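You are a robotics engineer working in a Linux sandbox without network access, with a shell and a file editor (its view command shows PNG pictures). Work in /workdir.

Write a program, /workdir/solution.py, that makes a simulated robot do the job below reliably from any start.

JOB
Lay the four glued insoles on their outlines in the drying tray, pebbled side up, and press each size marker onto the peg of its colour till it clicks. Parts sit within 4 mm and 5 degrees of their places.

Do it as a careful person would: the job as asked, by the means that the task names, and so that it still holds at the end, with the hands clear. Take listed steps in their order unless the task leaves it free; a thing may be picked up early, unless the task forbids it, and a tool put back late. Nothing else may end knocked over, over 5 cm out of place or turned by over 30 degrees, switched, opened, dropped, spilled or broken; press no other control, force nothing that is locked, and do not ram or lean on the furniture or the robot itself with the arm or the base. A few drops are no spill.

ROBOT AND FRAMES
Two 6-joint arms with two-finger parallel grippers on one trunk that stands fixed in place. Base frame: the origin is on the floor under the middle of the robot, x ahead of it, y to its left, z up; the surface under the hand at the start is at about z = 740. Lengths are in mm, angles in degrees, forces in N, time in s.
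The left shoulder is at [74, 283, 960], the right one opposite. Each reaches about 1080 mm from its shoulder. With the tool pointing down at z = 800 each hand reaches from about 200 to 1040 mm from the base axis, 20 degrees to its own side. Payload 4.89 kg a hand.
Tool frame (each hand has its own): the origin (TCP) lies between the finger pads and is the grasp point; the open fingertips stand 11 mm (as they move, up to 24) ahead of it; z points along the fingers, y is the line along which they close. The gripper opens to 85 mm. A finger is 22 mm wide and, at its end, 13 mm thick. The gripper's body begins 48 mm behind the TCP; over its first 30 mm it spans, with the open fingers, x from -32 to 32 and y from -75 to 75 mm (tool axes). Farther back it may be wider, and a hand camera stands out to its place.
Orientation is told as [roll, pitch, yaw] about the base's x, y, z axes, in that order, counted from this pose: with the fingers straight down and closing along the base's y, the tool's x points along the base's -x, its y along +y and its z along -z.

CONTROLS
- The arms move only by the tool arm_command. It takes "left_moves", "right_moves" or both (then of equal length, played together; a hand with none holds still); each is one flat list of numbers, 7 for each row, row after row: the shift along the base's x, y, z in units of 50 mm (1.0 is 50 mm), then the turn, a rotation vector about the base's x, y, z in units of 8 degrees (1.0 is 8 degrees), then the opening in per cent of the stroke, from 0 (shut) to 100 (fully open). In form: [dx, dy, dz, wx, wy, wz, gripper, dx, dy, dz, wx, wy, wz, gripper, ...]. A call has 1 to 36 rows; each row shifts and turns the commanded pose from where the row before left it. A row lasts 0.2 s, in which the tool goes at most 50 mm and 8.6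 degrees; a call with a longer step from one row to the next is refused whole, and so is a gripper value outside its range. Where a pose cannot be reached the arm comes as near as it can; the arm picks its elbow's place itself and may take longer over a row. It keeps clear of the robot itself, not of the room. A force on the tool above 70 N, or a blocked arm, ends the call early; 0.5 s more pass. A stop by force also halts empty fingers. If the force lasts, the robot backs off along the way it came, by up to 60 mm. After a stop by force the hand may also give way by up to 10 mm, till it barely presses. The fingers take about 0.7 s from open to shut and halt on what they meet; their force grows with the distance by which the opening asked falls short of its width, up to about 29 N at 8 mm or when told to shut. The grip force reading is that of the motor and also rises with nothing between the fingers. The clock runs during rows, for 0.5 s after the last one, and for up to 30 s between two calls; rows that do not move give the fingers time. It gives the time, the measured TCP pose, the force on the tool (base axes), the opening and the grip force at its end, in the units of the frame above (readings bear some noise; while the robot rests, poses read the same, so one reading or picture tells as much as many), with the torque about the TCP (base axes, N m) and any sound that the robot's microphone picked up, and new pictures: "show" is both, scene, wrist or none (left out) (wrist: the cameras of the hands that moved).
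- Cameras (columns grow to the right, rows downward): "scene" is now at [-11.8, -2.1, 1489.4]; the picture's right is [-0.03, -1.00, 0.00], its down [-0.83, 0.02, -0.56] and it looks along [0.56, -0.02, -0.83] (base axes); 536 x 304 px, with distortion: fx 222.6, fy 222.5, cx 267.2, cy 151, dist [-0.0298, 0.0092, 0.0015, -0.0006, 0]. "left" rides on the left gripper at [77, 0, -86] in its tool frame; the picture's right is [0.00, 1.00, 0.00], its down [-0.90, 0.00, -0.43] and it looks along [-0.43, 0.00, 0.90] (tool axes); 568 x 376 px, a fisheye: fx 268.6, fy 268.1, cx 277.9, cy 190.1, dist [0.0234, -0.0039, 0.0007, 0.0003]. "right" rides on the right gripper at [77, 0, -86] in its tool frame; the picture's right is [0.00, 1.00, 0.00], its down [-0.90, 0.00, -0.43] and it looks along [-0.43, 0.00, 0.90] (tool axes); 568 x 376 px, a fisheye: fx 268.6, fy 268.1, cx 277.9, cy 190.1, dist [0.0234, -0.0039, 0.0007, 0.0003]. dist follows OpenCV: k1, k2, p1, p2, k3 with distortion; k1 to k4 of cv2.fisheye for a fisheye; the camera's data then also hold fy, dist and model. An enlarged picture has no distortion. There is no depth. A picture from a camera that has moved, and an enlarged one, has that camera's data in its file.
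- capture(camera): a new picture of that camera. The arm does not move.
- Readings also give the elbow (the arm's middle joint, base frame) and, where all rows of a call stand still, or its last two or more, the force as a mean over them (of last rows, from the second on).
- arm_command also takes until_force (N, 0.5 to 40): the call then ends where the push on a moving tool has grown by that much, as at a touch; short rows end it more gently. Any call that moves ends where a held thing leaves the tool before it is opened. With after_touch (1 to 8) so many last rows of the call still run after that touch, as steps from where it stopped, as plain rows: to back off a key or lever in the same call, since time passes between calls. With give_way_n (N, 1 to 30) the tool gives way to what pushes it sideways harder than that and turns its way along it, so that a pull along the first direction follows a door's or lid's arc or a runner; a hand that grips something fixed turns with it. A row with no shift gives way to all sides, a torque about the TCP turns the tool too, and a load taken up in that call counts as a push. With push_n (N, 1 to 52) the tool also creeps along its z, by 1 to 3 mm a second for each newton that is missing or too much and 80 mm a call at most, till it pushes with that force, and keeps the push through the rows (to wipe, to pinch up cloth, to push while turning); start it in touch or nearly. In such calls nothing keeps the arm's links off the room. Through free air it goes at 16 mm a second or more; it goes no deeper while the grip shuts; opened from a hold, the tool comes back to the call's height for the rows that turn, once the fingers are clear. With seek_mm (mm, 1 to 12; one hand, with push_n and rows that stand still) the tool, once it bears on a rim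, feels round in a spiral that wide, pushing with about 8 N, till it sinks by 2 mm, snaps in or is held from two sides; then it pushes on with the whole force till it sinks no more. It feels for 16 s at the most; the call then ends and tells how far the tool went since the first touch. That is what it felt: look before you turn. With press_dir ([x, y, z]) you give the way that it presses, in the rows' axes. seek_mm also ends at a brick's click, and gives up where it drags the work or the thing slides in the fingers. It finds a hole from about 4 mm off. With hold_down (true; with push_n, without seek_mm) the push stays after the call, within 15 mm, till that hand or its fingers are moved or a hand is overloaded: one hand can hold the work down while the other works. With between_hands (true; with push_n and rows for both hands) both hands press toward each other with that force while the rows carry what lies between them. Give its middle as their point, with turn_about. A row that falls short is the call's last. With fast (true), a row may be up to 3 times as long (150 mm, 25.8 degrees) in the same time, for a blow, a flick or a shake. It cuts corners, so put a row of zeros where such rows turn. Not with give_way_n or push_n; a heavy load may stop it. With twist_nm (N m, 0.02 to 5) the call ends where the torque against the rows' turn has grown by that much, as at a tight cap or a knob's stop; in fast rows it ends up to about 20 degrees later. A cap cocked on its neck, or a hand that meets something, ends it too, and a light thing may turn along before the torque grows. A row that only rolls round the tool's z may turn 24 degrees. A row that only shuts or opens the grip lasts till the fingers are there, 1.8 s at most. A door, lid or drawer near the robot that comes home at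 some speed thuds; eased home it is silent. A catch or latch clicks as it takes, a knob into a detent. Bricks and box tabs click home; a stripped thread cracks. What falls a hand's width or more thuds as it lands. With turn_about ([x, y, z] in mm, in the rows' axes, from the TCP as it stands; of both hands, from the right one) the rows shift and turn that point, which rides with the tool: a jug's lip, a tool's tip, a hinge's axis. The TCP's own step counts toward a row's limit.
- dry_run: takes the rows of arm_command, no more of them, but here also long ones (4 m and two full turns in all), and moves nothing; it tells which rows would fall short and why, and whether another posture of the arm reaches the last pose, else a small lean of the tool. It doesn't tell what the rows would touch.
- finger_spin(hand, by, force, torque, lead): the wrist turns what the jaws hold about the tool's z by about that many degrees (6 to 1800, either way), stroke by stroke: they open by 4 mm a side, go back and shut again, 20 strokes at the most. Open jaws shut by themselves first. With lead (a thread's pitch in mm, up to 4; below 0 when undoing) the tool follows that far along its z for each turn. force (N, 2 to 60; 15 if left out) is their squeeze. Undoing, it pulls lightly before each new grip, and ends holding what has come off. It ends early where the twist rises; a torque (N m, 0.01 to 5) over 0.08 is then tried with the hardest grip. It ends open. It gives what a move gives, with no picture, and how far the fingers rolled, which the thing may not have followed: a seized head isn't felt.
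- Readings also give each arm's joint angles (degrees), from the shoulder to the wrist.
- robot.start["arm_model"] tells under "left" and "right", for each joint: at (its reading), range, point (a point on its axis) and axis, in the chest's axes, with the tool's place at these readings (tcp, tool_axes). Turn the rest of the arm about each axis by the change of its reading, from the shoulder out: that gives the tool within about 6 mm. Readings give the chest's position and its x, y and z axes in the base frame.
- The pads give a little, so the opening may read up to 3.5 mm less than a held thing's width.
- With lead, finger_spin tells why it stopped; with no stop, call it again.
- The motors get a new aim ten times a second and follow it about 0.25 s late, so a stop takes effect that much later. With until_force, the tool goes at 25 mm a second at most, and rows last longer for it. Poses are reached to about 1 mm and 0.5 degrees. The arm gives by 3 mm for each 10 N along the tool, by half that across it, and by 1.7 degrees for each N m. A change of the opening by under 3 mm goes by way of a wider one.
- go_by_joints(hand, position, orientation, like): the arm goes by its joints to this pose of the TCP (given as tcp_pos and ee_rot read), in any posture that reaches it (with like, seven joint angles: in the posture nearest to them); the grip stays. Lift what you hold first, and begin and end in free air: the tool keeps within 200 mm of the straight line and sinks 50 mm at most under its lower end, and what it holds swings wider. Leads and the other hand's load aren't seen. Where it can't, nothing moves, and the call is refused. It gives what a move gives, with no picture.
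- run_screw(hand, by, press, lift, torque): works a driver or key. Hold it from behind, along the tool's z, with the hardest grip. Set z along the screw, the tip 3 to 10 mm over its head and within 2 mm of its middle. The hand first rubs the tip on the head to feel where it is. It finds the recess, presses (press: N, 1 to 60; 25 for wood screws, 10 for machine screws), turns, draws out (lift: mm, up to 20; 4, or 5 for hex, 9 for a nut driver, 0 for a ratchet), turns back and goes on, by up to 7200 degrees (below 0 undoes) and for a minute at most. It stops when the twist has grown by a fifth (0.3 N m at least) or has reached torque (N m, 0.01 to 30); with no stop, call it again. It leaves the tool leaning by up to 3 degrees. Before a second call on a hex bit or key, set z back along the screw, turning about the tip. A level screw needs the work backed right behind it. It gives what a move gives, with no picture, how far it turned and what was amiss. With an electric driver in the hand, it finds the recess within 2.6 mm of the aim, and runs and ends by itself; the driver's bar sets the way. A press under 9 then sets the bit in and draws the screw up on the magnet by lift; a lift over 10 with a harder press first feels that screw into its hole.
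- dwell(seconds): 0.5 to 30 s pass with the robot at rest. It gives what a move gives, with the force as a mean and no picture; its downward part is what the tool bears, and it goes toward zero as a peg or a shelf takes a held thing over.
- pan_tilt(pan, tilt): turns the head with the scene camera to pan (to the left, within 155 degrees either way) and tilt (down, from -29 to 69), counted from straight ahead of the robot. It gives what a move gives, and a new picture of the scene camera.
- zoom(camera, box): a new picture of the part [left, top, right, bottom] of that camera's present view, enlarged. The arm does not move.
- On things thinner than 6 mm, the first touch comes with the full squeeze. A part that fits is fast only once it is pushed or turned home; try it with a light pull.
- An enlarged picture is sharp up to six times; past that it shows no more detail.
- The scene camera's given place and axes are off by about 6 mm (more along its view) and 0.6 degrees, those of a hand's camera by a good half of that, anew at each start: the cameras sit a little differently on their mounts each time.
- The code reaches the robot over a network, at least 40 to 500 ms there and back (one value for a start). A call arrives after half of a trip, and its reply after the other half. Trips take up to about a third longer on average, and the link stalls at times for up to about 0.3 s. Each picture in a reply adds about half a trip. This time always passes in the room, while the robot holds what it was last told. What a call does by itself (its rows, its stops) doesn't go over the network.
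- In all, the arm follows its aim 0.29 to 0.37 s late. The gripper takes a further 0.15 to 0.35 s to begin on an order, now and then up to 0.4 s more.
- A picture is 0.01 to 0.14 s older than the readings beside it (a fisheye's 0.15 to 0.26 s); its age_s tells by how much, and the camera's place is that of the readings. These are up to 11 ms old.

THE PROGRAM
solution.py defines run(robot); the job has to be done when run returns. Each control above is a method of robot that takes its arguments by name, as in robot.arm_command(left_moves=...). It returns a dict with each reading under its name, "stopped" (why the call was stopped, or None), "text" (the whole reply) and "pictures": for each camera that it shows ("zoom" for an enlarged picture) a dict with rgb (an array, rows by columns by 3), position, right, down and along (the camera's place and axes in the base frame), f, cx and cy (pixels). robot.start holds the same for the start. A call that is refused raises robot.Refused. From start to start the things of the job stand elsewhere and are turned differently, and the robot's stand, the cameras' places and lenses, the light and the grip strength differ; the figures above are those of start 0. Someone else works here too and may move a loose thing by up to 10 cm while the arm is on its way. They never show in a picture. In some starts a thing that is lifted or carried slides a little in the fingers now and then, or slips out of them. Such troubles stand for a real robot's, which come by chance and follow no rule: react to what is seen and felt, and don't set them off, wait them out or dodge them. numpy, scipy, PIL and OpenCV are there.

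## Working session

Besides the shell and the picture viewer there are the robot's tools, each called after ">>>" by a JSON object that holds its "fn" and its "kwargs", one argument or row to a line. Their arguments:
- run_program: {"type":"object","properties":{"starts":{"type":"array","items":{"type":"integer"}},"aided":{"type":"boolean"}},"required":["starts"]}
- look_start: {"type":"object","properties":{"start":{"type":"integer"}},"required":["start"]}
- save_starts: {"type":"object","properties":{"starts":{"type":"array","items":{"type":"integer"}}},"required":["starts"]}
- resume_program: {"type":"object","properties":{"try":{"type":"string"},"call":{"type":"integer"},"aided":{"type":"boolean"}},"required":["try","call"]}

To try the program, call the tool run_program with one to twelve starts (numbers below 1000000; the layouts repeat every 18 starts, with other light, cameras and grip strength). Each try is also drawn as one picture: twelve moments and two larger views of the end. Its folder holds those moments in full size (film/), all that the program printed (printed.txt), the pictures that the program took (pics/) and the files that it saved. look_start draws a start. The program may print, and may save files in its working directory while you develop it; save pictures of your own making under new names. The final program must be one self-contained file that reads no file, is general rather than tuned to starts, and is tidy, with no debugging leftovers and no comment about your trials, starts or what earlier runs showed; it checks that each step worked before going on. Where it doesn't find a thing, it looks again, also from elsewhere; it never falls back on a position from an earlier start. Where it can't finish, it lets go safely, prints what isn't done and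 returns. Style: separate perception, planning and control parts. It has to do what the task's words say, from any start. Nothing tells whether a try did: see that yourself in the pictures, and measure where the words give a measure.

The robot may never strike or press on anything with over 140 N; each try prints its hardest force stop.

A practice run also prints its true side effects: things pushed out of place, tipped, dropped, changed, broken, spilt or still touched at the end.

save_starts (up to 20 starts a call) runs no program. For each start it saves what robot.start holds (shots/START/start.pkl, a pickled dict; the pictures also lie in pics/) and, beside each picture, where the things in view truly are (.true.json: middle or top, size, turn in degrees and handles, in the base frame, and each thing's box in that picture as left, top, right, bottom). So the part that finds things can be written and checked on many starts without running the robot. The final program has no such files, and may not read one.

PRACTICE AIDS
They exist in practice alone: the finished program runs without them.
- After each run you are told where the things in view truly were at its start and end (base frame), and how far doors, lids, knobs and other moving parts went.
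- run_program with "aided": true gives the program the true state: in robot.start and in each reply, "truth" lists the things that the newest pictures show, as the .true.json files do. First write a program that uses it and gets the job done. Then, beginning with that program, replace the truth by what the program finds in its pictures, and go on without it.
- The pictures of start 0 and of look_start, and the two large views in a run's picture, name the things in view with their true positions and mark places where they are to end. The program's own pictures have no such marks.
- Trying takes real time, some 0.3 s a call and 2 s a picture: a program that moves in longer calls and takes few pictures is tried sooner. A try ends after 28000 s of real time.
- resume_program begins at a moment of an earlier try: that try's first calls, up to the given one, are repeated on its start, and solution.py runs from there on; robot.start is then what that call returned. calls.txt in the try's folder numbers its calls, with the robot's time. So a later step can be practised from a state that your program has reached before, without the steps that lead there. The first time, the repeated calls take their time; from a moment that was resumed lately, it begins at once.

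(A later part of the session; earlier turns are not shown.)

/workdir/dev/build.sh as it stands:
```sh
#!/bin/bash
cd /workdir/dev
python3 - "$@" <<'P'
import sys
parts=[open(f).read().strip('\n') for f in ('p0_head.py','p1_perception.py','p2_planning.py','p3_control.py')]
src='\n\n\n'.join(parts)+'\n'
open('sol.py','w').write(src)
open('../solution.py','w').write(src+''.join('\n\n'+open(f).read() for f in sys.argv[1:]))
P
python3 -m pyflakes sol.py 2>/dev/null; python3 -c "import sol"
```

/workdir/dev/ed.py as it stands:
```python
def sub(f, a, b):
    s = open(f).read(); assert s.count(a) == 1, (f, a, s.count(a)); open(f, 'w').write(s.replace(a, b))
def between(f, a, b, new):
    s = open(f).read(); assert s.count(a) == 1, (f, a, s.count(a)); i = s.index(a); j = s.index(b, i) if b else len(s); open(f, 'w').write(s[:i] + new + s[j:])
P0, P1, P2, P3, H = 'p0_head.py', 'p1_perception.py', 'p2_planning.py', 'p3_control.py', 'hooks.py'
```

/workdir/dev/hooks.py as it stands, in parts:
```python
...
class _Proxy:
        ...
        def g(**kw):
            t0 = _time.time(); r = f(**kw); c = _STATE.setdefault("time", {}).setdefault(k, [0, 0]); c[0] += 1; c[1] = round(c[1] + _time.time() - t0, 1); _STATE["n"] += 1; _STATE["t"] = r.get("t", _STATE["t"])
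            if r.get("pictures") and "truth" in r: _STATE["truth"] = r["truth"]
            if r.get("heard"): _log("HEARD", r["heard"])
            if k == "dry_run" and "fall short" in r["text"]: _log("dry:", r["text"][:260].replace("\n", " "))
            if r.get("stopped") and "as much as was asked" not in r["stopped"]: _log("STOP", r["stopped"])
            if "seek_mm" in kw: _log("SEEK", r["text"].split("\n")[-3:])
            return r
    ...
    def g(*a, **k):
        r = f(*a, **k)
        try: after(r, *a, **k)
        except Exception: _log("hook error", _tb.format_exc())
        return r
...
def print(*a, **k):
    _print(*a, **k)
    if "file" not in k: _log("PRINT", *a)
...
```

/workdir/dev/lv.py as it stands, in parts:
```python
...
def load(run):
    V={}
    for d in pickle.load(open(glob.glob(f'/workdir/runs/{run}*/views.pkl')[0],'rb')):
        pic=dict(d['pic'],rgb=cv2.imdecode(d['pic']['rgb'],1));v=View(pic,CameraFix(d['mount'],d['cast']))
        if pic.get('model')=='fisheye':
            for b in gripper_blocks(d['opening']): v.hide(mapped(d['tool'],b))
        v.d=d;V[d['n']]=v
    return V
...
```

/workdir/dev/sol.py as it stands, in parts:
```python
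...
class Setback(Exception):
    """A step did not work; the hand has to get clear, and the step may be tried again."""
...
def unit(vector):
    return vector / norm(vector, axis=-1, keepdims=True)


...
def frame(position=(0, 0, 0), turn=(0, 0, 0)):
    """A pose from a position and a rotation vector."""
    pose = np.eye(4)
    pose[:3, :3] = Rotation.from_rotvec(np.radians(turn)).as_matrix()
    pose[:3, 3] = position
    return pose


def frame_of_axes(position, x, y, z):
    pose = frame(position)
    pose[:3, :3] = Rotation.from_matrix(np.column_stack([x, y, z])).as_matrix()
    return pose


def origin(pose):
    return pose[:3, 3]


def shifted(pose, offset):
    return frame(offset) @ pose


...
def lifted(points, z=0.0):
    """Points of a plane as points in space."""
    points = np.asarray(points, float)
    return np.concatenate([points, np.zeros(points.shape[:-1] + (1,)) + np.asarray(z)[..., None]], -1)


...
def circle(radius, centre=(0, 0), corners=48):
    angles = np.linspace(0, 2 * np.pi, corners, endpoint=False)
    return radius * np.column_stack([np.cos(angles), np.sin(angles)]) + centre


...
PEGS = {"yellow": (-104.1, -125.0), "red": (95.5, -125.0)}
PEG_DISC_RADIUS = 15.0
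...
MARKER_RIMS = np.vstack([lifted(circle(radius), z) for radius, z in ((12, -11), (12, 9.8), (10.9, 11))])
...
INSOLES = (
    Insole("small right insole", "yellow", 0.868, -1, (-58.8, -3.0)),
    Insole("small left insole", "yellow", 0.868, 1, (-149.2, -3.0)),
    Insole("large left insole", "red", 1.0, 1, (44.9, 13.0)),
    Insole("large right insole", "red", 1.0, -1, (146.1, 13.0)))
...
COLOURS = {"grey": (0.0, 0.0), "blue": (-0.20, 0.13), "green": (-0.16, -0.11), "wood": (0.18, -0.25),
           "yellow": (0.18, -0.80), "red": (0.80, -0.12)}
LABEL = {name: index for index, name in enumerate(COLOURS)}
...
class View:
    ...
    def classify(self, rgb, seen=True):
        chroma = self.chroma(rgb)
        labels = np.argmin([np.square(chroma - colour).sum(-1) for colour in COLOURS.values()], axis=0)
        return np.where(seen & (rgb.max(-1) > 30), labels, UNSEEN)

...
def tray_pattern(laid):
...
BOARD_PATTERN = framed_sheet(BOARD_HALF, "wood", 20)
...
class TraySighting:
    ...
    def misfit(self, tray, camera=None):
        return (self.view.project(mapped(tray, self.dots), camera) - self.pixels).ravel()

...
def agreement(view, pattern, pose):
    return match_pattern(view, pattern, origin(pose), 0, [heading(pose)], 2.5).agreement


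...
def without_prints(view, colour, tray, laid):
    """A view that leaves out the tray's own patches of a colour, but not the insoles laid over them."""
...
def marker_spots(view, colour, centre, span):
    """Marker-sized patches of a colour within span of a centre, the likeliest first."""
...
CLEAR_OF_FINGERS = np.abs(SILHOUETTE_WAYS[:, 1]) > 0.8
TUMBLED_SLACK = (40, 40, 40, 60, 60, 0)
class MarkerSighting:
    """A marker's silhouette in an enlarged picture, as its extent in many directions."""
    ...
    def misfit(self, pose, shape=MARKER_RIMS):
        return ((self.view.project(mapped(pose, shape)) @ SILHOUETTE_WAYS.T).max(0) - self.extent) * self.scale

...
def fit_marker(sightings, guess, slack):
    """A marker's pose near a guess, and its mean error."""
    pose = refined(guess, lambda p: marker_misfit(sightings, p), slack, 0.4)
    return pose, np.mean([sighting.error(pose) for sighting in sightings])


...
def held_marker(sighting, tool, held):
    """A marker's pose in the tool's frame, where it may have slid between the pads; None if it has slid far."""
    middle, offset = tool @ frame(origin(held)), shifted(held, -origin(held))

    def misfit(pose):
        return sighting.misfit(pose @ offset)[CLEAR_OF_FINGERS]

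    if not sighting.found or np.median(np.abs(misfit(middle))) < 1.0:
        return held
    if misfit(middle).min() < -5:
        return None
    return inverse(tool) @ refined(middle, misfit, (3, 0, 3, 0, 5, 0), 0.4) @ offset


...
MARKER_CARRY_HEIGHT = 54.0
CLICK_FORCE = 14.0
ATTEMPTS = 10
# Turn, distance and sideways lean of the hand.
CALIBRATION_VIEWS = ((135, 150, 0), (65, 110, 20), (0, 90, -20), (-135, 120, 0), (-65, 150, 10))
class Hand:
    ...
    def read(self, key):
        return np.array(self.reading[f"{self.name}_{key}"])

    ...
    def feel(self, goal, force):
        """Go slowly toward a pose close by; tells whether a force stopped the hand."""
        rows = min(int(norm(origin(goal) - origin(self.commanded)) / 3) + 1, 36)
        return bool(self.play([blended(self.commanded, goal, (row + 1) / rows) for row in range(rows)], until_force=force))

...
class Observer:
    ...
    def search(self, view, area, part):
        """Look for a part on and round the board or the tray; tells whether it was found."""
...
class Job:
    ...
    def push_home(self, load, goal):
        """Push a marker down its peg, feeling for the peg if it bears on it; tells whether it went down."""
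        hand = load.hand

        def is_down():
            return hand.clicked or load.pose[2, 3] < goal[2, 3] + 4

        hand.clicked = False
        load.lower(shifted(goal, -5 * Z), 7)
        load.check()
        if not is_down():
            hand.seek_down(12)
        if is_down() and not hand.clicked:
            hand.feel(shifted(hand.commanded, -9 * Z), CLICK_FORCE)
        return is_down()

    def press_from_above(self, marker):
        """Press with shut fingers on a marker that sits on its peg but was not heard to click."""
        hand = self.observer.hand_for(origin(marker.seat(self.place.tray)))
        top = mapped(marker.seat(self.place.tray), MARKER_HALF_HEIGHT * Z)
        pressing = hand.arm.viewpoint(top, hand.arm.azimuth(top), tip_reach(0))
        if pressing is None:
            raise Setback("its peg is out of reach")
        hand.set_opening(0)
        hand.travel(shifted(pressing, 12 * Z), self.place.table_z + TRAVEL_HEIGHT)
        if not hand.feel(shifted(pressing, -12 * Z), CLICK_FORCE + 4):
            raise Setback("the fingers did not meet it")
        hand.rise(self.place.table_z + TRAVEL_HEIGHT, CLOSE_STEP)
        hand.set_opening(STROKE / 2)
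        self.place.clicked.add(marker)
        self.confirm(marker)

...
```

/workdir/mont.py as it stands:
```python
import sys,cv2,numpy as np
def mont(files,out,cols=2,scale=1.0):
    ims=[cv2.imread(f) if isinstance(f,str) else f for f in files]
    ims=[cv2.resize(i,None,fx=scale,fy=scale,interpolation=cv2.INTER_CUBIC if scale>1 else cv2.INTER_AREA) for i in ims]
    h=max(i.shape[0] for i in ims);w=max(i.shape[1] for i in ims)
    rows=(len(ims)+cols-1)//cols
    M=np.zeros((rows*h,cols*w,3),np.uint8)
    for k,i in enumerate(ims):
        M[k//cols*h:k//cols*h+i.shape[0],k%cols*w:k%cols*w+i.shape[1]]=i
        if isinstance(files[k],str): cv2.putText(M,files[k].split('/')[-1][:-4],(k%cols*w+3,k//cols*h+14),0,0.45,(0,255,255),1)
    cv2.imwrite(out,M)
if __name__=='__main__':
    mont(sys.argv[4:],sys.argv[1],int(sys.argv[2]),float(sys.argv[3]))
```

View /workdir/pics/a.png

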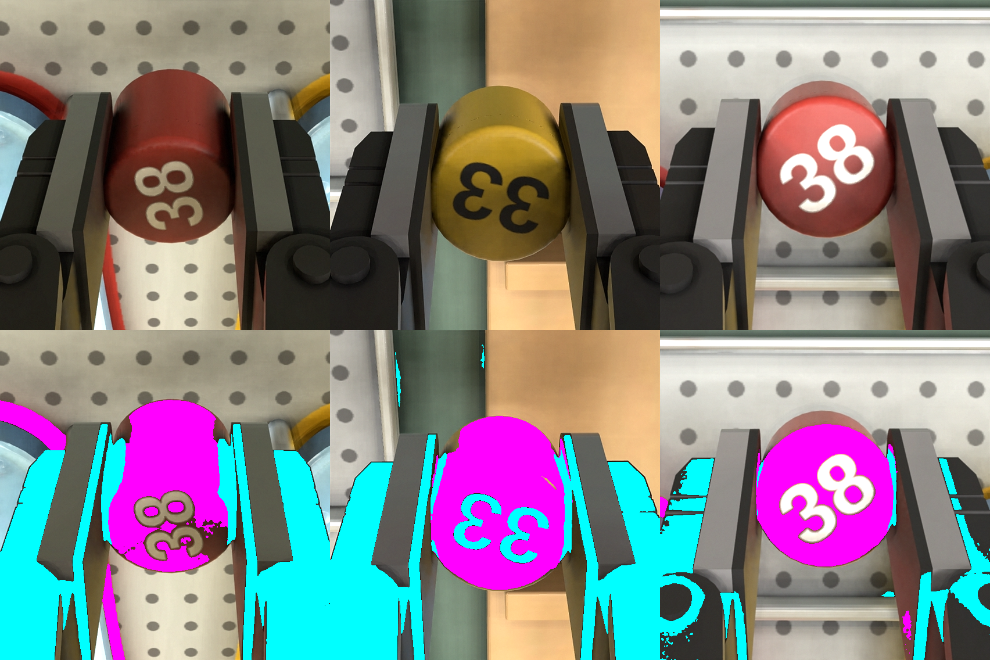

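```bash
cd /workdir/dev; cat > t_red.py <<'P'
from lv import *
import re,os,sol
VAR=[(0.8,-0.12),(0.7,-0.1),(0.6,-0.08)]
res=[]
for run in sys.argv[1:]:
    V=load(run); pose=None; k=0
    for line in open(glob.glob(f'/workdir/runs/{run}*/log.txt')[0]):
        m=re.search(r' marker \[([\d, ]+)\] \(([-\d.]+) ([-\d.]+) ([-\d.]+) .*?\) \[(.*?)\]',line)
        kind='free'
        if m:
            ns=[int(x) for x in m.group(1).split(',')]; p=np.array([float(m.group(i)) for i in (2,3,4)]); z=unit(np.array([float(x) for x in m.group(5).split()]))
            x=unit(np.cross((0.3,0.9,0.1),z)); pose=frame_of_axes(p,x,np.cross(z,x),z); use=pose
        elif (m:=re.search(r'marker again (\d+) \(([-\d.]+) ([-\d.]+) ([-\d.]+)',line)): ns=[int(m.group(1))]; use=pose; kind='again'
        elif (m:=re.search(r'in fingers (\d+) .*expected \(([-\d.]+) ([-\d.]+) ([-\d.]+)',line)): ns=[int(m.group(1))]; use=frame([float(m.group(i)) for i in (2,3,4)]); kind='held'
        elif (m:=re.search(r'mounted (\d+) True .*?\(([-\d.]+) ([-\d.]+) ([-\d.]+)',line)): ns=[int(m.group(1))]; use=frame([float(m.group(i)) for i in (2,3,4)]); kind='peg'
        else: continue
        v=V[ns[0]]; c=v.classify(v.rgb[200:370,200:370]); col=max(PEGS,key=lambda c_:(c==LABEL[c_]).sum())
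        if col!='red': continue
        out=[]
        for red in VAR:
            sol.COLOURS['red']=red
            sg=[s for s in (MarkerSighting(V[n],col,origin(use)) for n in ns) if s.found]
            if not sg: out.append((9,9,9));continue
            if kind=='free': q,e=fit_marker(sg,use,TUMBLED_SLACK)
            else: q=use
            shape=np.vstack([MARKER_RIMS, lifted(circle(PEG_DISC_RADIUS), -17)]) if kind=='peg' else MARKER_RIMS
            mis=[s.misfit(q,shape)[CLEAR_OF_FINGERS if kind=='held' else slice(None)] for s in sg]
            out.append((np.mean([np.abs(m).mean() for m in mis]),min(m.min() for m in mis),max(m.max() for m in mis)))
        res.append((kind,out))
        if np.abs(np.array(out)[:,1:]).max()>2.4: print(run,kind,ns[-1],np.array(out).round(1).tolist())
for kind in ('free','again','held','peg'):
    a=np.array([o for k,o in res if k==kind]); print(kind,len(a),np.median(a,0).round(2).tolist())
P
python3 t_red.py 017_start12 017_start4 017_start52 017_start53 017_start55 017_start57 017_start61 017_start63 015_start11 015_start14 015_start8 015_start6 014_start3 014_start15 014_start16
```

```text
017_start12 held 189 [[3.9, 0.1, 11.1], [0.2, -0.2, 0.6], [0.2, -0.2, 0.5]]
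017_start4 again 295 [[0.8, -0.4, 2.4], [0.8, -0.4, 2.3], [0.7, -0.5, 2.1]]
017_start52 again 210 [[0.9, -0.4, 2.9], [0.5, -0.5, 1.4], [0.5, -0.5, 1.0]]
017_start57 again 210 [[0.7, -0.3, 2.6], [0.5, -0.4, 1.1], [0.4, -0.5, 0.8]]
017_start57 held 217 [[0.8, -0.3, 3.2], [0.4, -0.3, 0.8], [0.3, -0.4, 0.8]]
015_start14 again 203 [[1.0, -0.2, 3.4], [0.7, -0.4, 2.8], [0.4, -0.5, 1.4]]
015_start8 held 293 [[1.4, -0.2, 4.6], [0.2, -0.2, 0.7], [0.2, -0.3, 0.6]]
015_start6 free 184 [[0.4, -0.4, 2.4], [0.3, -0.4, 2.0], [0.3, -0.4, 1.8]]
014_start3 held 266 [[0.8, -0.3, 3.9], [0.4, -0.3, 0.6], [0.4, -0.4, 0.6]]
014_start16 again 183 [[1.5, -0.5, 4.0], [1.4, -0.5, 3.9], [1.3, -0.6, 3.8]]
free 22 [[0.38, -0.44, 1.52], [0.34, -0.47, 1.17], [0.33, -0.5, 1.03]]
again 22 [[0.36, -0.23, 0.93], [0.33, -0.3, 0.77], [0.31, -0.35, 0.69]]
held 15 [[0.47, -0.21, 0.82], [0.31, -0.25, 0.71], [0.3, -0.31, 0.65]]
peg 33 [[0.3, -0.39, 0.61], [0.3, -0.44, 0.5], [0.28, -0.49, 0.43]]
```

```bash
cd /workdir/dev; cat > t_red2.py <<'P'
from lv import *
import re,sol,json
for run in sys.argv[1:]:
    V=load(run); L=open(glob.glob(f'/workdir/runs/{run}*/log.txt')[0]).read()
    m=re.search(r"furniture \['\(([-\d.]+) ([-\d.]+) ([-\d.]+) \| ([-\d.]+).*?', '\(([-\d.]+) ([-\d.]+) ([-\d.]+) \| ([-\d.]+)",L); g=[float(x) for x in m.groups()]
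    tray=frame(g[:3],g[3]*Z); board=frame(g[4:7],g[7]*Z)
    n=int(re.search(r'search (\d+) red marker',L).group(1)); out=[]
    for red in ((0.8,-0.12),(0.62,-0.08)):
        sol.COLOURS['red']=red
        v=without_prints(V[n],'red',tray,[])
        sp=marker_spots(v,'red',np.array([*g[4:6],755]),(250,310))
        tr=re.findall(r' tray (\d+) \(.\(([-\d.]+) ([-\d.]+) ([-\d.]+) \| ([-\d.]+)',L); ag=[]
        for t,laid in ((tr[1],[]),(tr[-1],INSOLES)):
            p=frame([float(x) for x in t[1:4]],float(t[4])*Z); a=sorted([agreement(V[int(t[0])],tray_pattern(laid),p@frame(lifted(s)*12)) for s in product((-1,0,1),repeat=2)])[::-1]; ag.append('%.2f/%.2f'%tuple(a[:2]))
        out.append((str([s[:2].round().astype(int).tolist() for s in sp]),*ag,'%.2f'%agreement(V[n],BOARD_PATTERN,board)))
    print(run,*out)
P
python3 t_red2.py 017_start12 017_start4 017_start52 017_start53 017_start55 017_start57 017_start61 017_start63 015_start11 015_start14 015_start8 015_start6 2>&1 | tr -d "'"
```

```text
017_start12 ([[419, 40]], 0.65/0.54, 0.85/0.68, 0.81) ([[419, 40]], 0.66/0.54, 0.85/0.68, 0.81)
017_start4 ([[278, 39]], 0.63/0.54, 0.88/0.67, 0.80) ([[278, 39]], 0.63/0.55, 0.88/0.67, 0.80)
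017_start52 ([[270, 116]], 0.73/0.54, 0.88/0.71, 0.85) ([[270, 116]], 0.74/0.55, 0.88/0.71, 0.85)
017_start53 ([[297, 202]], 0.71/0.53, 0.84/0.68, 0.85) ([[297, 202]], 0.72/0.53, 0.84/0.68, 0.86)
017_start55 ([[404, 146]], 0.73/0.53, 0.84/0.69, 0.84) ([[404, 146]], 0.73/0.54, 0.84/0.69, 0.84)
017_start57 ([[332, 246]], 0.70/0.55, 0.88/0.75, 0.82) ([[330, 244]], 0.71/0.56, 0.88/0.75, 0.81)
017_start61 ([[410, 16]], 0.69/0.56, 0.83/0.69, 0.86) ([[410, 16]], 0.70/0.57, 0.83/0.69, 0.86)
017_start63 ([[478, 131]], 0.72/0.55, 0.85/0.72, 0.86) ([[478, 131]], 0.73/0.56, 0.85/0.72, 0.86)
015_start11 ([[336, 218]], 0.65/0.53, 0.84/0.63, 0.85) ([[336, 218]], 0.66/0.54, 0.84/0.63, 0.85)
015_start14 ([[364, 140]], 0.73/0.56, 0.85/0.71, 0.85) ([[364, 140]], 0.76/0.58, 0.85/0.71, 0.85)
015_start8 ([[390, 237]], 0.68/0.50, 0.83/0.68, 0.83) ([[390, 237]], 0.68/0.51, 0.83/0.68, 0.83)
015_start6 ([[384, 2]], 0.73/0.53, 0.83/0.64, 0.81) ([[384, 4]], 0.73/0.53, 0.83/0.64, 0.81)
```

```bash
cd /workdir/dev; cat > e_now.py <<'P'
from ed import *
sub(P1,'"red": (0.80, -0.12)}','"red": (0.62, -0.08)}')
sub(P1,'''    if not sighting.found or np.median(np.abs(misfit(middle))) < 1.0:
        return held
    if misfit(middle).min() < -5:
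        return None
''','''    overhang = -misfit(middle).min() if sighting.found else 0
    if overhang < 1.2:
        return held
    if overhang > 5:
        return None
''')
sub(P3,'''        if not hand.feel(shifted(pressing, -12 * Z), CLICK_FORCE + 4):
            raise Setback("the fingers did not meet it")
''','''        hand.clicked = False
        for force in FIRM_FORCES:
            if not hand.clicked and not hand.feel(shifted(pressing, -15 * Z), force):
                raise Setback("the fingers did not meet it")
''')
sub(P3,'''CLICK_FORCE = 14.0
''','''CLICK_FORCE = 14.0
FIRM_FORCES = (18.0, 27.0)
''')
P
python3 e_now.py; ./build.sh hooks.py
```

```text
(no output)
```

>>> {"fn": "run_program", "kwargs": {
  "starts": [72,74,77,82,85,87,80,83,86,76],
  "aided": true
}}

```text
start 72: the program ran to its end; ended at 431 s after 233 calls; force stops 0; side effects: none; picture: runs/018_start72/film.png
truly, at the start (base frame, mm): drying tray middle [538.0, -197.0, 753.0], turned -89.0 degrees; small left insole middle [527.0, 284.0, 764.0], turned -92.0 degrees; small right insole middle [535.0, 80.0, 764.0], turned -91.0 degrees; large left insole middle [531.0, 182.0, 764.0], turned -88.0 degrees; large right insole middle [531.0, 390.0, 764.0], turned -89.0 degrees; size marker middle [339.0, 93.0, 751.0], turned -127.0 degrees; size marker middle [382.0, 275.0, 759.0], turned 70.0 degrees; sample label middle [683.0, 605.0, 815.0], turned -90.0 degrees; label feeder middle [721.0, 604.0, 777.0], turned -90.0 degrees; insole board middle [515.0, 235.0, 750.0], turned -90.0 degrees; drying tray leaflet middle [835.0, 9.0, 873.0], turned -83.0 degrees; orange-banded insole pair middle [582.0, 619.0, 749.0], turned -178.0 degrees
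truly, at the end (base frame, mm): drying tray middle [538.0, -197.0, 753.0], turned -89.0 degrees; small left insole middle [533.0, -47.0, 757.0], turned -89.0 degrees; small right insole middle [534.0, -139.0, 757.0], turned -89.0 degrees; large left insole middle [553.0, -242.0, 757.0], turned -89.0 degrees; large right insole middle [554.0, -344.0, 757.0], turned -89.0 degrees; size marker middle [412.0, -95.0, 763.0], turned -127.0 degrees; size marker middle [415.0, -294.0, 763.0], turned 71.0 degrees; yellow-banded insole pair middle [394.0, 619.0, 749.0], turned -177.0 degrees; green-banded insole pair middle [488.0, 620.0, 749.0], turned 178.0 degrees; yellow duster middle [500.0, -574.0, 754.0]; orange-banded insole pair middle [582.0, 619.0, 749.0], turned -178.0 degrees; sample label middle [683.0, 605.0, 815.0], turned -90.0 degrees; sample box right inner wall middle [490.0, 803.0, 741.0], turned to 0.0 degrees (shut 90.0, open 0.0); green buffing cloth middle [665.0, -582.0, 762.0]; try-on sock middle [549.0, -805.0, 743.0]; sample box right wall top middle [490.0, 842.0, 741.0], turned to 0.0 degrees (shut 90.0, open 0.0)
truly, parts that move: sample box right inner wall turns from 90 (shut) to 0 (open) degrees: 0 at the start, 0 to 0 on the way, 0 at the end; sample box right wall top turns from 90 (shut) to 0 (open) degrees: 0 at the start, 0 to 0 on the way, 0 at the end; sample box right outer wall turns from 90 (shut) to 0 (open) degrees: -0 at the start, -0 to -0 on the way, -0 at the end
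All insoles and markers are in their places.
calls 233 real 618 sim 431.0 {'arm_command': [119, 340.1], 'pan_tilt': [1, 1.6], 'zoom': [15, 36.6], 'dry_run': [47, 36.9], 'capture': [51, 112.2]} cpu 64

start 74: the program ran to its end; ended at 575 s after 300 calls; force stops 0; side effects: none; picture: runs/018_start74/film.png
truly, at the start (base frame, mm): drying tray middle [587.0, -344.0, 753.0], turned -90.0 degrees; small left insole middle [577.0, 134.0, 764.0], turned -92.0 degrees; small right insole middle [585.0, -70.0, 764.0], turned -91.0 degrees; large left insole middle [581.0, 32.0, 764.0], turned -88.0 degrees; large right insole middle [581.0, 240.0, 764.0], turned -89.0 degrees; size marker middle [404.0, 1.0, 751.0], turned 95.0 degrees; size marker middle [421.0, 261.0, 759.0], turned 107.0 degrees; sample label middle [733.0, 455.0, 815.0], turned -90.0 degrees; label feeder middle [771.0, 455.0, 777.0], turned -90.0 degrees; drying tray leaflet middle [868.0, -117.0, 873.0], turned -94.0 degrees; orange-banded insole pair middle [632.0, 470.0, 749.0], turned -178.0 degrees; green-banded insole pair middle [538.0, 470.0, 749.0], turned 178.0 degrees; insole board middle [565.0, 85.0, 750.0], turned -90.0 degrees; yellow-banded insole pair middle [444.0, 470.0, 749.0], turned -177.0 degrees
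truly, at the end (base frame, mm): drying tray middle [587.0, -344.0, 753.0], turned -90.0 degrees; small left insole middle [584.0, -195.0, 757.0], turned -91.0 degrees; small right insole middle [583.0, -286.0, 757.0], turned -90.0 degrees; large left insole middle [600.0, -390.0, 757.0], turned -90.0 degrees; large right insole middle [600.0, -489.0, 757.0], turned -90.0 degrees; size marker middle [461.0, -240.0, 763.0], turned 96.0 degrees; size marker middle [462.0, -440.0, 763.0], turned 107.0 degrees; sample box right inner wall middle [539.0, 653.0, 741.0], turned to 0.0 degrees (shut 90.0, open 0.0); sample box right front ear middle [448.0, 747.0, 741.0], turned to -0.0 degrees (shut 90.0, open 0.0); yellow duster middle [551.0, -724.0, 754.0]; sample box right wall top middle [539.0, 692.0, 741.0], turned to 0.0 degrees (shut 90.0, open 0.0); yellow-banded insole pair middle [444.0, 470.0, 749.0], turned -177.0 degrees; sample box right outer wall middle [539.0, 732.0, 741.0], turned to -0.0 degrees (shut 90.0, open 0.0); green-banded insole pair middle [538.0, 470.0, 749.0], turned 178.0 degrees; sample box right back ear middle [631.0, 747.0, 741.0], turned to 0.0 degrees (shut 90.0, open 0.0); orange-banded insole pair middle [632.0, 470.0, 749.0], turned -178.0 degrees
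truly, parts that move: sample box right inner wall turns from 90 (shut) to 0 (open) degrees: 0 at the start, 0 to 0 on the way, 0 at the end; sample box right front ear turns from 90 (shut) to 0 (open) degrees: -0 at the start, -0 to -0 on the way, -0 at the end; sample box right wall top turns from 90 (shut) to 0 (open) degrees: 0 at the start, 0 to 0 on the way, 0 at the end; sample box right outer wall turns from 90 (shut) to 0 (open) degrees: -0 at the start, -0 to -0 on the way, -0 at the end; sample box right back ear turns from 90 (shut) to 0 (open) degrees: 0 at the start, 0 to 0 on the way, 0 at the end
small right insole: a move was cut short: stopped in row 12 (right hand): the held thing left the tool; the commanded pose is now the measured one
small right insole: a move was cut short: stopped in row 13 (right hand): the held thing left the tool; the commanded pose is now the measured one
All insoles and markers are in their places.
calls 300 real 789 sim 574.5 {'arm_command': [156, 428.1], 'pan_tilt': [3, 6.3], 'zoom': [21, 53.3], 'dry_run': [58, 49.1], 'capture': [62, 136.0]} cpu 93

start 77: the program ran to its end; ended at 425 s after 237 calls; force stops 0; side effects: none; picture: runs/018_start77/film.png
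truly, at the start (base frame, mm): drying tray middle [542.0, -251.0, 753.0], turned -88.0 degrees; small left insole middle [577.0, 234.0, 764.0], turned -92.0 degrees; small right insole middle [585.0, 30.0, 764.0], turned -91.0 degrees; large left insole middle [581.0, 132.0, 764.0], turned -88.0 degrees; large right insole middle [581.0, 340.0, 764.0], turned -89.0 degrees; size marker middle [389.0, 72.0, 751.0], turned 23.0 degrees; size marker middle [392.0, 254.0, 751.0], turned -140.0 degrees; insole board middle [565.0, 185.0, 750.0], turned -90.0 degrees; drying tray leaflet middle [867.0, -26.0, 873.0], turned -90.0 degrees; sample label middle [733.0, 555.0, 815.0], turned -90.0 degrees; green-banded insole pair middle [538.0, 570.0, 749.0], turned 178.0 degrees; orange-banded insole pair middle [632.0, 569.0, 749.0], turned -178.0 degrees; yellow-banded insole pair middle [444.0, 569.0, 749.0], turned -177.0 degrees; label feeder middle [771.0, 554.0, 777.0], turned -90.0 degrees
truly, at the end (base frame, mm): drying tray middle [541.0, -251.0, 753.0], turned -88.0 degrees; small left insole middle [534.0, -102.0, 757.0], turned -88.0 degrees; small right insole middle [537.0, -192.0, 757.0], turned -89.0 degrees; large left insole middle [556.0, -296.0, 757.0], turned -88.0 degrees; large right insole middle [559.0, -397.0, 757.0], turned -88.0 degrees; size marker middle [414.0, -151.0, 763.0], turned 25.0 degrees; size marker middle [419.0, -350.0, 763.0], turned -139.0 degrees; yellow-banded insole pair middle [444.0, 569.0, 749.0], turned -177.0 degrees; yellow duster middle [550.0, -624.0, 754.0]; green-banded insole pair middle [538.0, 570.0, 749.0], turned 178.0 degrees; sample box right inner wall middle [540.0, 753.0, 741.0], turned to 0.0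 degrees (shut 90.0, open 0.0); sample box right wall top middle [540.0, 792.0, 741.0], turned to 0.0 degrees (shut 90.0, open 0.0); orange-banded insole pair middle [632.0, 569.0, 749.0], turned -178.0 degrees; sample box right front ear middle [448.0, 847.0, 741.0], turned to -0.0 degrees (shut 90.0, open 0.0); sample box right outer wall middle [540.0, 832.0, 741.0], turned to -0.0 degrees (shut 90.0, open 0.0); sample label middle [733.0, 555.0, 815.0], turned -90.0 degrees
truly, parts that move: sample box right inner wall turns from 90 (shut) to 0 (open) degrees: 0 at the start, 0 to 0 on the way, 0 at the end; sample box right wall top turns from 90 (shut) to 0 (open) degrees: 0 at the start, 0 to 0 on the way, 0 at the end; sample box right front ear turns from 90 (shut) to 0 (open) degrees: -0 at the start, -0 to -0 on the way, -0 at the end; sample box right outer wall turns from 90 (shut) to 0 (open) degrees: -0 at the start, -0 to -0 on the way, -0 at the end
All insoles and markers are in their places.
calls 237 real 613 sim 424.6 {'arm_command': [120, 336.1], 'pan_tilt': [1, 1.8], 'zoom': [16, 38.1], 'dry_run': [48, 34.1], 'capture': [52, 110.6]} cpu 66

start 82: the program ran to its end; ended at 617 s after 312 calls; force stops 0; side effects: none; picture: runs/018_start82/film.png
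truly, at the start (base frame, mm): drying tray middle [515.0, -355.0, 753.0], turned -90.0 degrees; small left insole middle [546.0, 133.0, 764.0], turned -90.0 degrees; small right insole middle [559.0, -72.0, 764.0], turned -89.0 degrees; large left insole middle [553.0, 31.0, 764.0], turned -87.0 degrees; large right insole middle [547.0, 238.0, 764.0], turned -87.0 degrees; size marker middle [344.0, -10.0, 751.0], turned -130.0 degrees; size marker middle [391.0, 257.0, 759.0], turned 70.0 degrees; insole board middle [535.0, 83.0, 750.0], turned -88.0 degrees; drying tray leaflet middle [871.0, -156.0, 873.0], turned -87.0 degrees; sample label middle [683.0, 455.0, 815.0], turned -90.0 degrees; label feeder middle [721.0, 455.0, 777.0], turned -90.0 degrees; orange-banded insole pair middle [582.0, 470.0, 749.0], turned -178.0 degrees; green-banded insole pair middle [488.0, 470.0, 749.0], turned 178.0 degrees
truly, at the end (base frame, mm): drying tray middle [515.0, -355.0, 753.0], turned -90.0 degrees; small left insole middle [512.0, -206.0, 757.0], turned -90.0 degrees; small right insole middle [512.0, -297.0, 757.0], turned -90.0 degrees; large left insole middle [529.0, -400.0, 757.0], turned -91.0 degrees; large right insole middle [528.0, -501.0, 757.0], turned -90.0 degrees; size marker middle [390.0, -250.0, 763.0], turned -130.0 degrees; size marker middle [390.0, -450.0, 763.0], turned 70.0 degrees; sample box right inner wall middle [489.0, 653.0, 741.0], turned to 0.0 degrees (shut 90.0, open 0.0); yellow duster middle [501.0, -724.0, 754.0]; sample box right wall top middle [489.0, 692.0, 741.0], turned to 0.0 degrees (shut 90.0, open 0.0); sample box right outer wall middle [489.0, 732.0, 741.0], turned to -0.0 degrees (shut 90.0, open 0.0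); yellow-banded insole pair middle [394.0, 470.0, 749.0], turned -177.0 degrees; green-banded insole pair middle [488.0, 470.0, 749.0], turned 178.0 degrees; sample box right back ear middle [581.0, 747.0, 741.0], turned to 0.0 degrees (shut 90.0, open 0.0); orange-banded insole pair middle [582.0, 470.0, 749.0], turned -178.0 degrees; green buffing cloth middle [665.0, -732.0, 762.0]
truly, parts that move: sample box right inner wall turns from 90 (shut) to 0 (open) degrees: 0 at the start, 0 to 0 on the way, 0 at the end; sample box right wall top turns from 90 (shut) to 0 (open) degrees: 0 at the start, 0 to 0 on the way, 0 at the end; sample box right outer wall turns from 90 (shut) to 0 (open) degrees: -0 at the start, -0 to -0 on the way, -0 at the end; sample box right back ear turns from 90 (shut) to 0 (open) degrees: 0 at the start, 0 to 0 on the way, 0 at the end; sample box right front ear turns from 90 (shut) to 0 (open) degrees: -0 at the start, -0 to -0 on the way, -0 at the end
small right insole: a move was cut short: stopped in row 9 (right hand): the held thing left the tool; the commanded pose is now the measured one
small right insole: a move was cut short: stopped in row 13 (right hand): the held thing left the tool; the commanded pose is now the measured one
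large right insole: a move was cut short: stopped in row 19 (right hand): the held thing left the tool; the commanded pose is now the measured one
All insoles and markers are in their places.
calls 312 real 794 sim 616.5 {'arm_command': [165, 443.4], 'pan_tilt': [4, 8.4], 'zoom': [19, 43.6], 'dry_run': [60, 53.4], 'capture': [64, 141.5]} cpu 91

start 85: the program ran to its end; ended at 479 s after 236 calls; force stops 0; side effects: none; picture: runs/018_start85/film.png
truly, at the start (base frame, mm): drying tray middle [565.0, -255.0, 753.0], turned -90.0 degrees; small left insole middle [577.0, 234.0, 764.0], turned -92.0 degrees; small right insole middle [585.0, 30.0, 764.0], turned -91.0 degrees; large left insole middle [581.0, 132.0, 764.0], turned -88.0 degrees; large right insole middle [581.0, 340.0, 764.0], turned -89.0 degrees; size marker middle [438.0, 38.0, 759.0], turned -168.0 degrees; size marker middle [393.0, 117.0, 751.0], turned 59.0 degrees; insole board middle [565.0, 185.0, 750.0], turned -90.0 degrees; drying tray leaflet middle [879.0, -44.0, 873.0], turned -98.0 degrees; sample label middle [733.0, 555.0, 815.0], turned -90.0 degrees
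truly, at the end (base frame, mm): drying tray middle [565.0, -255.0, 753.0], turned -90.0 degrees; small left insole middle [561.0, -107.0, 757.0], turned -90.0 degrees; small right insole middle [561.0, -197.0, 757.0], turned -90.0 degrees; large left insole middle [578.0, -300.0, 757.0], turned -90.0 degrees; large right insole middle [578.0, -401.0, 757.0], turned -90.0 degrees; size marker middle [440.0, -151.0, 763.0], turned 162.0 degrees; size marker middle [440.0, -350.0, 763.0], turned 59.0 degrees; yellow-banded insole pair middle [444.0, 569.0, 749.0], turned -177.0 degrees; yellow duster middle [550.0, -624.0, 754.0]; green-banded insole pair middle [538.0, 570.0, 749.0], turned 178.0 degrees; sample box right inner wall middle [540.0, 753.0, 741.0], turned to 0.0 degrees (shut 90.0, open 0.0); sample box right wall top middle [540.0, 792.0, 741.0], turned to 0.0 degrees (shut 90.0, open 0.0); orange-banded insole pair middle [632.0, 569.0, 749.0], turned -178.0 degrees; sample box right front ear middle [448.0, 847.0, 741.0], turned to -0.0 degrees (shut 90.0, open 0.0); sample box right outer wall middle [540.0, 832.0, 741.0], turned to -0.0 degrees (shut 90.0, open 0.0); sample label middle [733.0, 555.0, 815.0], turned -90.0 degrees
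truly, parts that move: sample box right inner wall turns from 90 (shut) to 0 (open) degrees: 0 at the start, 0 to 0 on the way, 0 at the end; sample box right wall top turns from 90 (shut) to 0 (open) degrees: 0 at the start, 0 to 0 on the way, 0 at the end; sample box right front ear turns from 90 (shut) to 0 (open) degrees: -0 at the start, -0 to -0 on the way, -0 at the end; sample box right outer wall turns from 90 (shut) to 0 (open) degrees: -0 at the start, -0 to -0 on the way, -0 at the end
All insoles and markers are in their places.
calls 236 real 634 sim 478.8 {'arm_command': [122, 352.0], 'pan_tilt': [1, 2.3], 'zoom': [15, 35.1], 'dry_run': [47, 40.8], 'capture': [51, 117.7]} cpu 64

start 87: the program ran to its end; ended at 547 s after 242 calls; force stops 0; side effects: none; picture: runs/018_start87/film.png
truly, at the start (base frame, mm): drying tray middle [574.0, -348.0, 753.0], turned 90.0 degrees; small left insole middle [591.0, 149.0, 764.0], turned -91.0 degrees; small right insole middle [602.0, -55.0, 764.0], turned -90.0 degrees; large left insole middle [596.0, 47.0, 764.0], turned -88.0 degrees; large right insole middle [594.0, 255.0, 764.0], turned -88.0 degrees; size marker middle [455.0, -79.0, 759.0], turned -146.0 degrees; size marker middle [409.0, 251.0, 751.0], turned 27.0 degrees; insole board middle [580.0, 100.0, 750.0], turned -89.0 degrees; drying tray leaflet middle [911.0, -115.0, 873.0], turned -94.0 degrees; sample label middle [733.0, 505.0, 815.0], turned -90.0 degrees
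truly, at the end (base frame, mm): drying tray middle [574.0, -348.0, 753.0], turned 90.0 degrees; small left insole middle [578.0, -497.0, 757.0], turned 90.0 degrees; small right insole middle [576.0, -406.0, 757.0], turned 90.0 degrees; large left insole middle [560.0, -304.0, 757.0], turned 90.0 degrees; large right insole middle [560.0, -202.0, 757.0], turned 90.0 degrees; size marker middle [700.0, -451.0, 763.0], turned -145.0 degrees; size marker middle [699.0, -252.0, 763.0], turned 28.0 degrees; yellow-banded insole pair middle [444.0, 519.0, 749.0], turned -177.0 degrees; yellow duster middle [550.0, -674.0, 754.0]; sample box right inner wall middle [540.0, 703.0, 741.0], turned to 0.0 degrees (shut 90.0, open 0.0); green-banded insole pair middle [538.0, 520.0, 749.0], turned 178.0 degrees; sample box right wall top middle [540.0, 742.0, 741.0], turned to 0.0 degrees (shut 90.0, open 0.0); sample box right outer wall middle [540.0, 782.0, 741.0], turned to -0.0 degrees (shut 90.0, open 0.0); orange-banded insole pair middle [632.0, 519.0, 749.0], turned -178.0 degrees; sample label middle [733.0, 505.0, 815.0], turned -90.0 degrees; sample box right back ear middle [631.0, 797.0, 741.0], turned to 0.0 degrees (shut 90.0, open 0.0)
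truly, parts that move: sample box right inner wall turns from 90 (shut) to 0 (open) degrees: 0 at the start, 0 to 0 on the way, 0 at the end; sample box right wall top turns from 90 (shut) to 0 (open) degrees: 0 at the start, 0 to 0 on the way, 0 at the end; sample box right outer wall turns from 90 (shut) to 0 (open) degrees: -0 at the start, -0 to -0 on the way, -0 at the end; sample box right back ear turns from 90 (shut) to 0 (open) degrees: 0 at the start, 0 to 0 on the way, 0 at the end; sample box right front ear turns from 90 (shut) to 0 (open) degrees: -0 at the start, -0 to -0 on the way, -0 at the end
All insoles and markers are in their places.
calls 242 real 694 sim 546.8 {'arm_command': [128, 405.1], 'pan_tilt': [1, 2.1], 'zoom': [15, 34.4], 'dry_run': [47, 44.3], 'capture': [51, 117.3]} cpu 64

start 80: the program ran to its end; ended at 673 s after 353 calls; force stops 0; side effects: none; picture: runs/018_start80/film.png
truly, at the start (base frame, mm): drying tray middle [515.0, -320.0, 753.0], turned -95.0 degrees; small left insole middle [556.0, 169.0, 764.0], turned -92.0 degrees; small right insole middle [565.0, -36.0, 764.0], turned -91.0 degrees; large left insole middle [561.0, 67.0, 764.0], turned -88.0 degrees; large right insole middle [560.0, 274.0, 764.0], turned -89.0 degrees; size marker middle [415.0, 199.0, 759.0], turned 154.0 degrees; size marker middle [380.0, 245.0, 752.0], turned 92.0 degrees; sample label middle [683.0, 505.0, 815.0], turned -90.0 degrees; label feeder middle [721.0, 504.0, 777.0], turned -90.0 degrees; drying tray leaflet middle [849.0, -116.0, 873.0], turned -102.0 degrees; insole board middle [544.0, 119.0, 750.0], turned -90.0 degrees; orange-banded insole pair middle [582.0, 519.0, 749.0], turned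 -178.0 degrees; green-banded insole pair middle [488.0, 520.0, 749.0], turned 178.0 degrees
truly, at the end (base frame, mm): drying tray middle [515.0, -320.0, 753.0], turned -95.0 degrees; small left insole middle [524.0, -172.0, 757.0], turned -94.0 degrees; small right insole middle [518.0, -260.0, 757.0], turned -95.0 degrees; large left insole middle [524.0, -366.0, 757.0], turned -94.0 degrees; large right insole middle [518.0, -467.0, 757.0], turned -94.0 degrees; size marker middle [399.0, -207.0, 763.0], turned 164.0 degrees; size marker middle [383.0, -406.0, 763.0], turned -75.0 degrees; yellow duster middle [500.0, -674.0, 754.0]; sample box right inner wall middle [490.0, 703.0, 741.0], turned to 0.0 degrees (shut 90.0, open 0.0); yellow-banded insole pair middle [394.0, 519.0, 749.0], turned -177.0 degrees; green-banded insole pair middle [488.0, 520.0, 749.0], turned 178.0 degrees; sample box right wall top middle [490.0, 742.0, 741.0], turned to 0.0 degrees (shut 90.0, open 0.0); sample box right outer wall middle [490.0, 782.0, 741.0], turned to -0.0 degrees (shut 90.0, open 0.0); sample box right front ear middle [398.0, 797.0, 741.0], turned to -0.0 degrees (shut 90.0, open 0.0); orange-banded insole pair middle [582.0, 519.0, 749.0], turned -178.0 degrees; sample label middle [683.0, 505.0, 815.0], turned -90.0 degrees
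truly, parts that move: sample box right inner wall turns from 90 (shut) to 0 (open) degrees: 0 at the start, 0 to 0 on the way, 0 at the end; sample box right wall top turns from 90 (shut) to 0 (open) degrees: 0 at the start, 0 to 0 on the way, 0 at the end; sample box right outer wall turns from 90 (shut) to 0 (open) degrees: -0 at the start, -0 to -0 on the way, -0 at the end; sample box right front ear turns from 90 (shut) to 0 (open) degrees: -0 at the start, -0 to -0 on the way, -0 at the end; sample box right back ear turns from 90 (shut) to 0 (open) degrees: 0 at the start, 0 to 0 on the way, 0 at the end
small right insole: a move was cut short: stopped in row 9 (right hand): the held thing left the tool; the commanded pose is now the measured one
yellow marker: it is not seen from two sides
red marker: it is not held in the fingers
All insoles and markers are in their places.
calls 353 real 871 sim 672.9 {'arm_command': [181, 492.7], 'pan_tilt': [4, 8.3], 'zoom': [30, 62.6], 'dry_run': [73, 53.3], 'capture': [65, 131.8]} cpu 96

start 83: the program ran to its end; ended at 681 s after 328 calls; force stops 0; side effects: none; picture: runs/018_start83/film.png
truly, at the start (base frame, mm): drying tray middle [515.0, -205.0, 753.0], turned -90.0 degrees; small left insole middle [527.0, 284.0, 764.0], turned -92.0 degrees; small right insole middle [535.0, 80.0, 764.0], turned -91.0 degrees; large left insole middle [531.0, 182.0, 764.0], turned -89.0 degrees; large right insole middle [531.0, 390.0, 764.0], turned -89.0 degrees; size marker middle [355.0, 376.0, 752.0], turned -89.0 degrees; size marker middle [342.0, 223.0, 751.0], turned -118.0 degrees; sample label middle [683.0, 605.0, 815.0], turned -90.0 degrees; insole board middle [515.0,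 235.0, 750.0], turned -90.0 degrees; label feeder middle [721.0, 604.0, 777.0], turned -90.0 degrees; drying tray leaflet middle [822.0, 1.0, 873.0], turned -77.0 degrees; orange-banded insole pair middle [582.0, 619.0, 749.0], turned -178.0 degrees
truly, at the end (base frame, mm): drying tray middle [515.0, -205.0, 753.0], turned -90.0 degrees; small left insole middle [513.0, -57.0, 757.0], turned -90.0 degrees; small right insole middle [511.0, -147.0, 757.0], turned -90.0 degrees; large left insole middle [528.0, -250.0, 757.0], turned -89.0 degrees; large right insole middle [528.0, -350.0, 757.0], turned -90.0 degrees; size marker middle [390.0, -101.0, 763.0], turned -149.0 degrees; size marker middle [390.0, -300.0, 763.0], turned -117.0 degrees; yellow-banded insole pair middle [394.0, 619.0, 749.0], turned -177.0 degrees; green-banded insole pair middle [488.0, 620.0, 749.0], turned 178.0 degrees; yellow duster middle [500.0, -574.0, 754.0]; orange-banded insole pair middle [582.0, 619.0, 749.0], turned -178.0 degrees; sample label middle [683.0, 605.0, 815.0], turned -90.0 degrees; sample box right inner wall middle [490.0, 803.0, 741.0], turned to 0.0 degrees (shut 90.0, open 0.0); green buffing cloth middle [665.0, -582.0, 762.0]; try-on sock middle [549.0, -805.0, 743.0]; label feeder middle [721.0, 604.0, 777.0], turned -90.0 degrees
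truly, parts that move: sample box right inner wall turns from 90 (shut) to 0 (open) degrees: 0 at the start, 0 to 0 on the way, 0 at the end; sample box right wall top turns from 90 (shut) to 0 (open) degrees: 0 at the start, 0 to 0 on the way, 0 at the end; sample box right outer wall turns from 90 (shut) to 0 (open) degrees: -0 at the start, -0 to -0 on the way, -0 at the end; sample box right front ear turns from 90 (shut) to 0 (open) degrees: -0 at the start, -0 to -0 on the way, -0 at the end
All insoles and markers are in their places.
calls 328 real 872 sim 681.4 {'arm_command': [175, 528.0], 'pan_tilt': [1, 2.1], 'zoom': [27, 55.5], 'dry_run': [66, 48.6], 'capture': [59, 121.2]} cpu 85

start 86: the program ran to its end; ended at 680 s after 337 calls; force stops 0; side effects: none; picture: runs/018_start86/film.png
truly, at the start (base frame, mm): drying tray middle [531.0, -457.0, 753.0], turned 93.0 degrees; small left insole middle [527.0, 84.0, 764.0], turned -92.0 degrees; small right insole middle [535.0, -120.0, 764.0], turned -91.0 degrees; large left insole middle [531.0, -18.0, 764.0], turned -88.0 degrees; large right insole middle [531.0, 190.0, 764.0], turned -89.0 degrees; size marker middle [419.0, -196.0, 751.0], turned 15.0 degrees; size marker middle [357.0, 133.0, 755.0], turned 45.0 degrees; insole board middle [515.0, 35.0, 750.0], turned -90.0 degrees; yellow duster middle [501.0, -774.0, 754.0]; green buffing cloth middle [665.0, -782.0, 762.0]
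truly, at the end (base frame, mm): drying tray middle [531.0, -456.0, 753.0], turned 93.0 degrees; small left insole middle [542.0, -605.0, 757.0], turned 93.0 degrees; small right insole middle [538.0, -515.0, 757.0], turned 93.0 degrees; large left insole middle [515.0, -412.0, 757.0], turned 93.0 degrees; large right insole middle [511.0, -312.0, 757.0], turned 93.0 degrees; size marker middle [661.0, -554.0, 763.0], turned -57.0 degrees; size marker middle [651.0, -355.0, 763.0], turned 46.0 degrees; sample box right wall top middle [489.0, 642.0, 741.0], turned to 0.0 degrees (shut 90.0, open 0.0); sample box right inner wall middle [489.0, 603.0, 741.0], turned to 0.0 degrees (shut 90.0, open 0.0); sample box right front ear middle [398.0, 697.0, 741.0], turned to -0.0 degrees (shut 90.0, open 0.0); sample box right outer wall middle [489.0, 682.0, 741.0], turned to -0.0 degrees (shut 90.0, open 0.0); yellow duster middle [501.0, -774.0, 754.0]; sample box right back ear middle [581.0, 697.0, 741.0], turned to 0.0 degrees (shut 90.0, open 0.0); yellow-banded insole pair middle [394.0, 420.0, 749.0], turned -177.0 degrees; green-banded insole pair middle [488.0, 420.0, 749.0], turned 178.0 degrees; sample box front wall middle [396.0, 835.0, 741.0], turned to -0.0 degrees (shut 90.0, open 0.0)
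truly, parts that move: sample box right wall top turns from 90 (shut) to 0 (open) degrees: 0 at the start, 0 to 0 on the way, 0 at the end; sample box right inner wall turns from 90 (shut) to 0 (open) degrees: 0 at the start, 0 to 0 on the way, 0 at the end; sample box right front ear turns from 90 (shut) to 0 (open) degrees: -0 at the start, -0 to -0 on the way, -0 at the end; sample box right outer wall turns from 90 (shut) to 0 (open) degrees: -0 at the start, -0 to -0 on the way, -0 at the end; sample box right back ear turns from 90 (shut) to 0 (open) degrees: 0 at the start, 0 to 0 on the way, 0 at the end; sample box front wall turns from 90 (shut) to 0 (open) degrees: -0 at the start, -0 to -0 on the way, -0 at the end
small right insole: a move was cut short: stopped in row 15 (right hand): the held thing left the tool; the commanded pose is now the measured one
small right insole: a move was cut short: stopped in row 20 (right hand): the held thing left the tool; the commanded pose is now the measured one
small left insole: a move was cut short: stopped in row 10 (right hand): the held thing left the tool; the commanded pose is now the measured one
All insoles and markers are in their places.
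calls 337 real 857 sim 680.3 {'arm_command': [181, 498.4], 'pan_tilt': [4, 7.9], 'zoom': [24, 50.3], 'dry_run': [64, 47.5], 'capture': [64, 134.2]} cpu 96

start 76: the program ran to its end; ended at 529 s after 244 calls; force stops 0; side effects: none; picture: runs/018_start76/film.png
truly, at the start (base frame, mm): drying tray middle [412.0, -258.0, 753.0], turned -90.0 degrees; small left insole middle [427.0, 234.0, 764.0], turned -92.0 degrees; small right insole middle [435.0, 30.0, 764.0], turned -91.0 degrees; large left insole middle [431.0, 132.0, 764.0], turned -88.0 degrees; large right insole middle [431.0, 340.0, 764.0], turned -89.0 degrees; size marker middle [237.0, 139.0, 751.0], turned -90.0 degrees; size marker middle [272.0, 35.0, 759.0], turned 127.0 degrees; insole board middle [415.0, 185.0, 750.0], turned -90.0 degrees; drying tray leaflet middle [755.0, -79.0, 873.0], turned -94.0 degrees; sample label middle [583.0, 555.0, 815.0], turned -90.0 degrees; label feeder middle [621.0, 555.0, 777.0], turned -90.0 degrees; green buffing cloth middle [565.0, -632.0, 762.0]; orange-banded insole pair middle [482.0, 570.0, 749.0], turned -178.0 degrees
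truly, at the end (base frame, mm): drying tray middle [411.0, -258.0, 753.0], turned -90.0 degrees; small left insole middle [410.0, -110.0, 757.0], turned -90.0 degrees; small right insole middle [409.0, -199.0, 757.0], turned -90.0 degrees; large left insole middle [424.0, -305.0, 757.0], turned -90.0 degrees; large right insole middle [424.0, -404.0, 757.0], turned -90.0 degrees; size marker middle [287.0, -154.0, 763.0], turned -90.0 degrees; size marker middle [286.0, -353.0, 763.0], turned 127.0 degrees; sample label middle [583.0, 555.0, 815.0], turned -90.0 degrees; yellow duster middle [401.0, -624.0, 754.0]; green-banded insole pair middle [388.0, 570.0, 749.0], turned 178.0 degrees; orange-banded insole pair middle [482.0, 570.0, 749.0], turned -178.0 degrees; green buffing cloth middle [565.0, -632.0, 762.0]; sample box right inner wall middle [389.0, 753.0, 741.0], turned to 0.0 degrees (shut 90.0, open 0.0); yellow-banded insole pair middle [294.0, 570.0, 749.0], turned -177.0 degrees; label feeder middle [621.0, 555.0, 777.0], turned -90.0 degrees; sample box right wall top middle [389.0, 792.0, 741.0], turned to 0.0 degrees (shut 90.0, open 0.0)
truly, parts that move: sample box right inner wall turns from 90 (shut) to 0 (open) degrees: 0 at the start, 0 to 0 on the way, 0 at the end; sample box right wall top turns from 90 (shut) to 0 (open) degrees: 0 at the start, 0 to 0 on the way, 0 at the end; sample box right outer wall turns from 90 (shut) to 0 (open) degrees: -0 at the start, -0 to -0 on the way, -0 at the end; sample box right back ear turns from 90 (shut) to 0 (open) degrees: 0 at the start, 0 to 0 on the way, 0 at the end
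All insoles and markers are in their places.
calls 244 real 698 sim 528.7 {'arm_command': [127, 383.5], 'pan_tilt': [1, 2.4], 'zoom': [16, 41.0], 'dry_run': [48, 51.7], 'capture': [52, 123.9]} cpu 70
```

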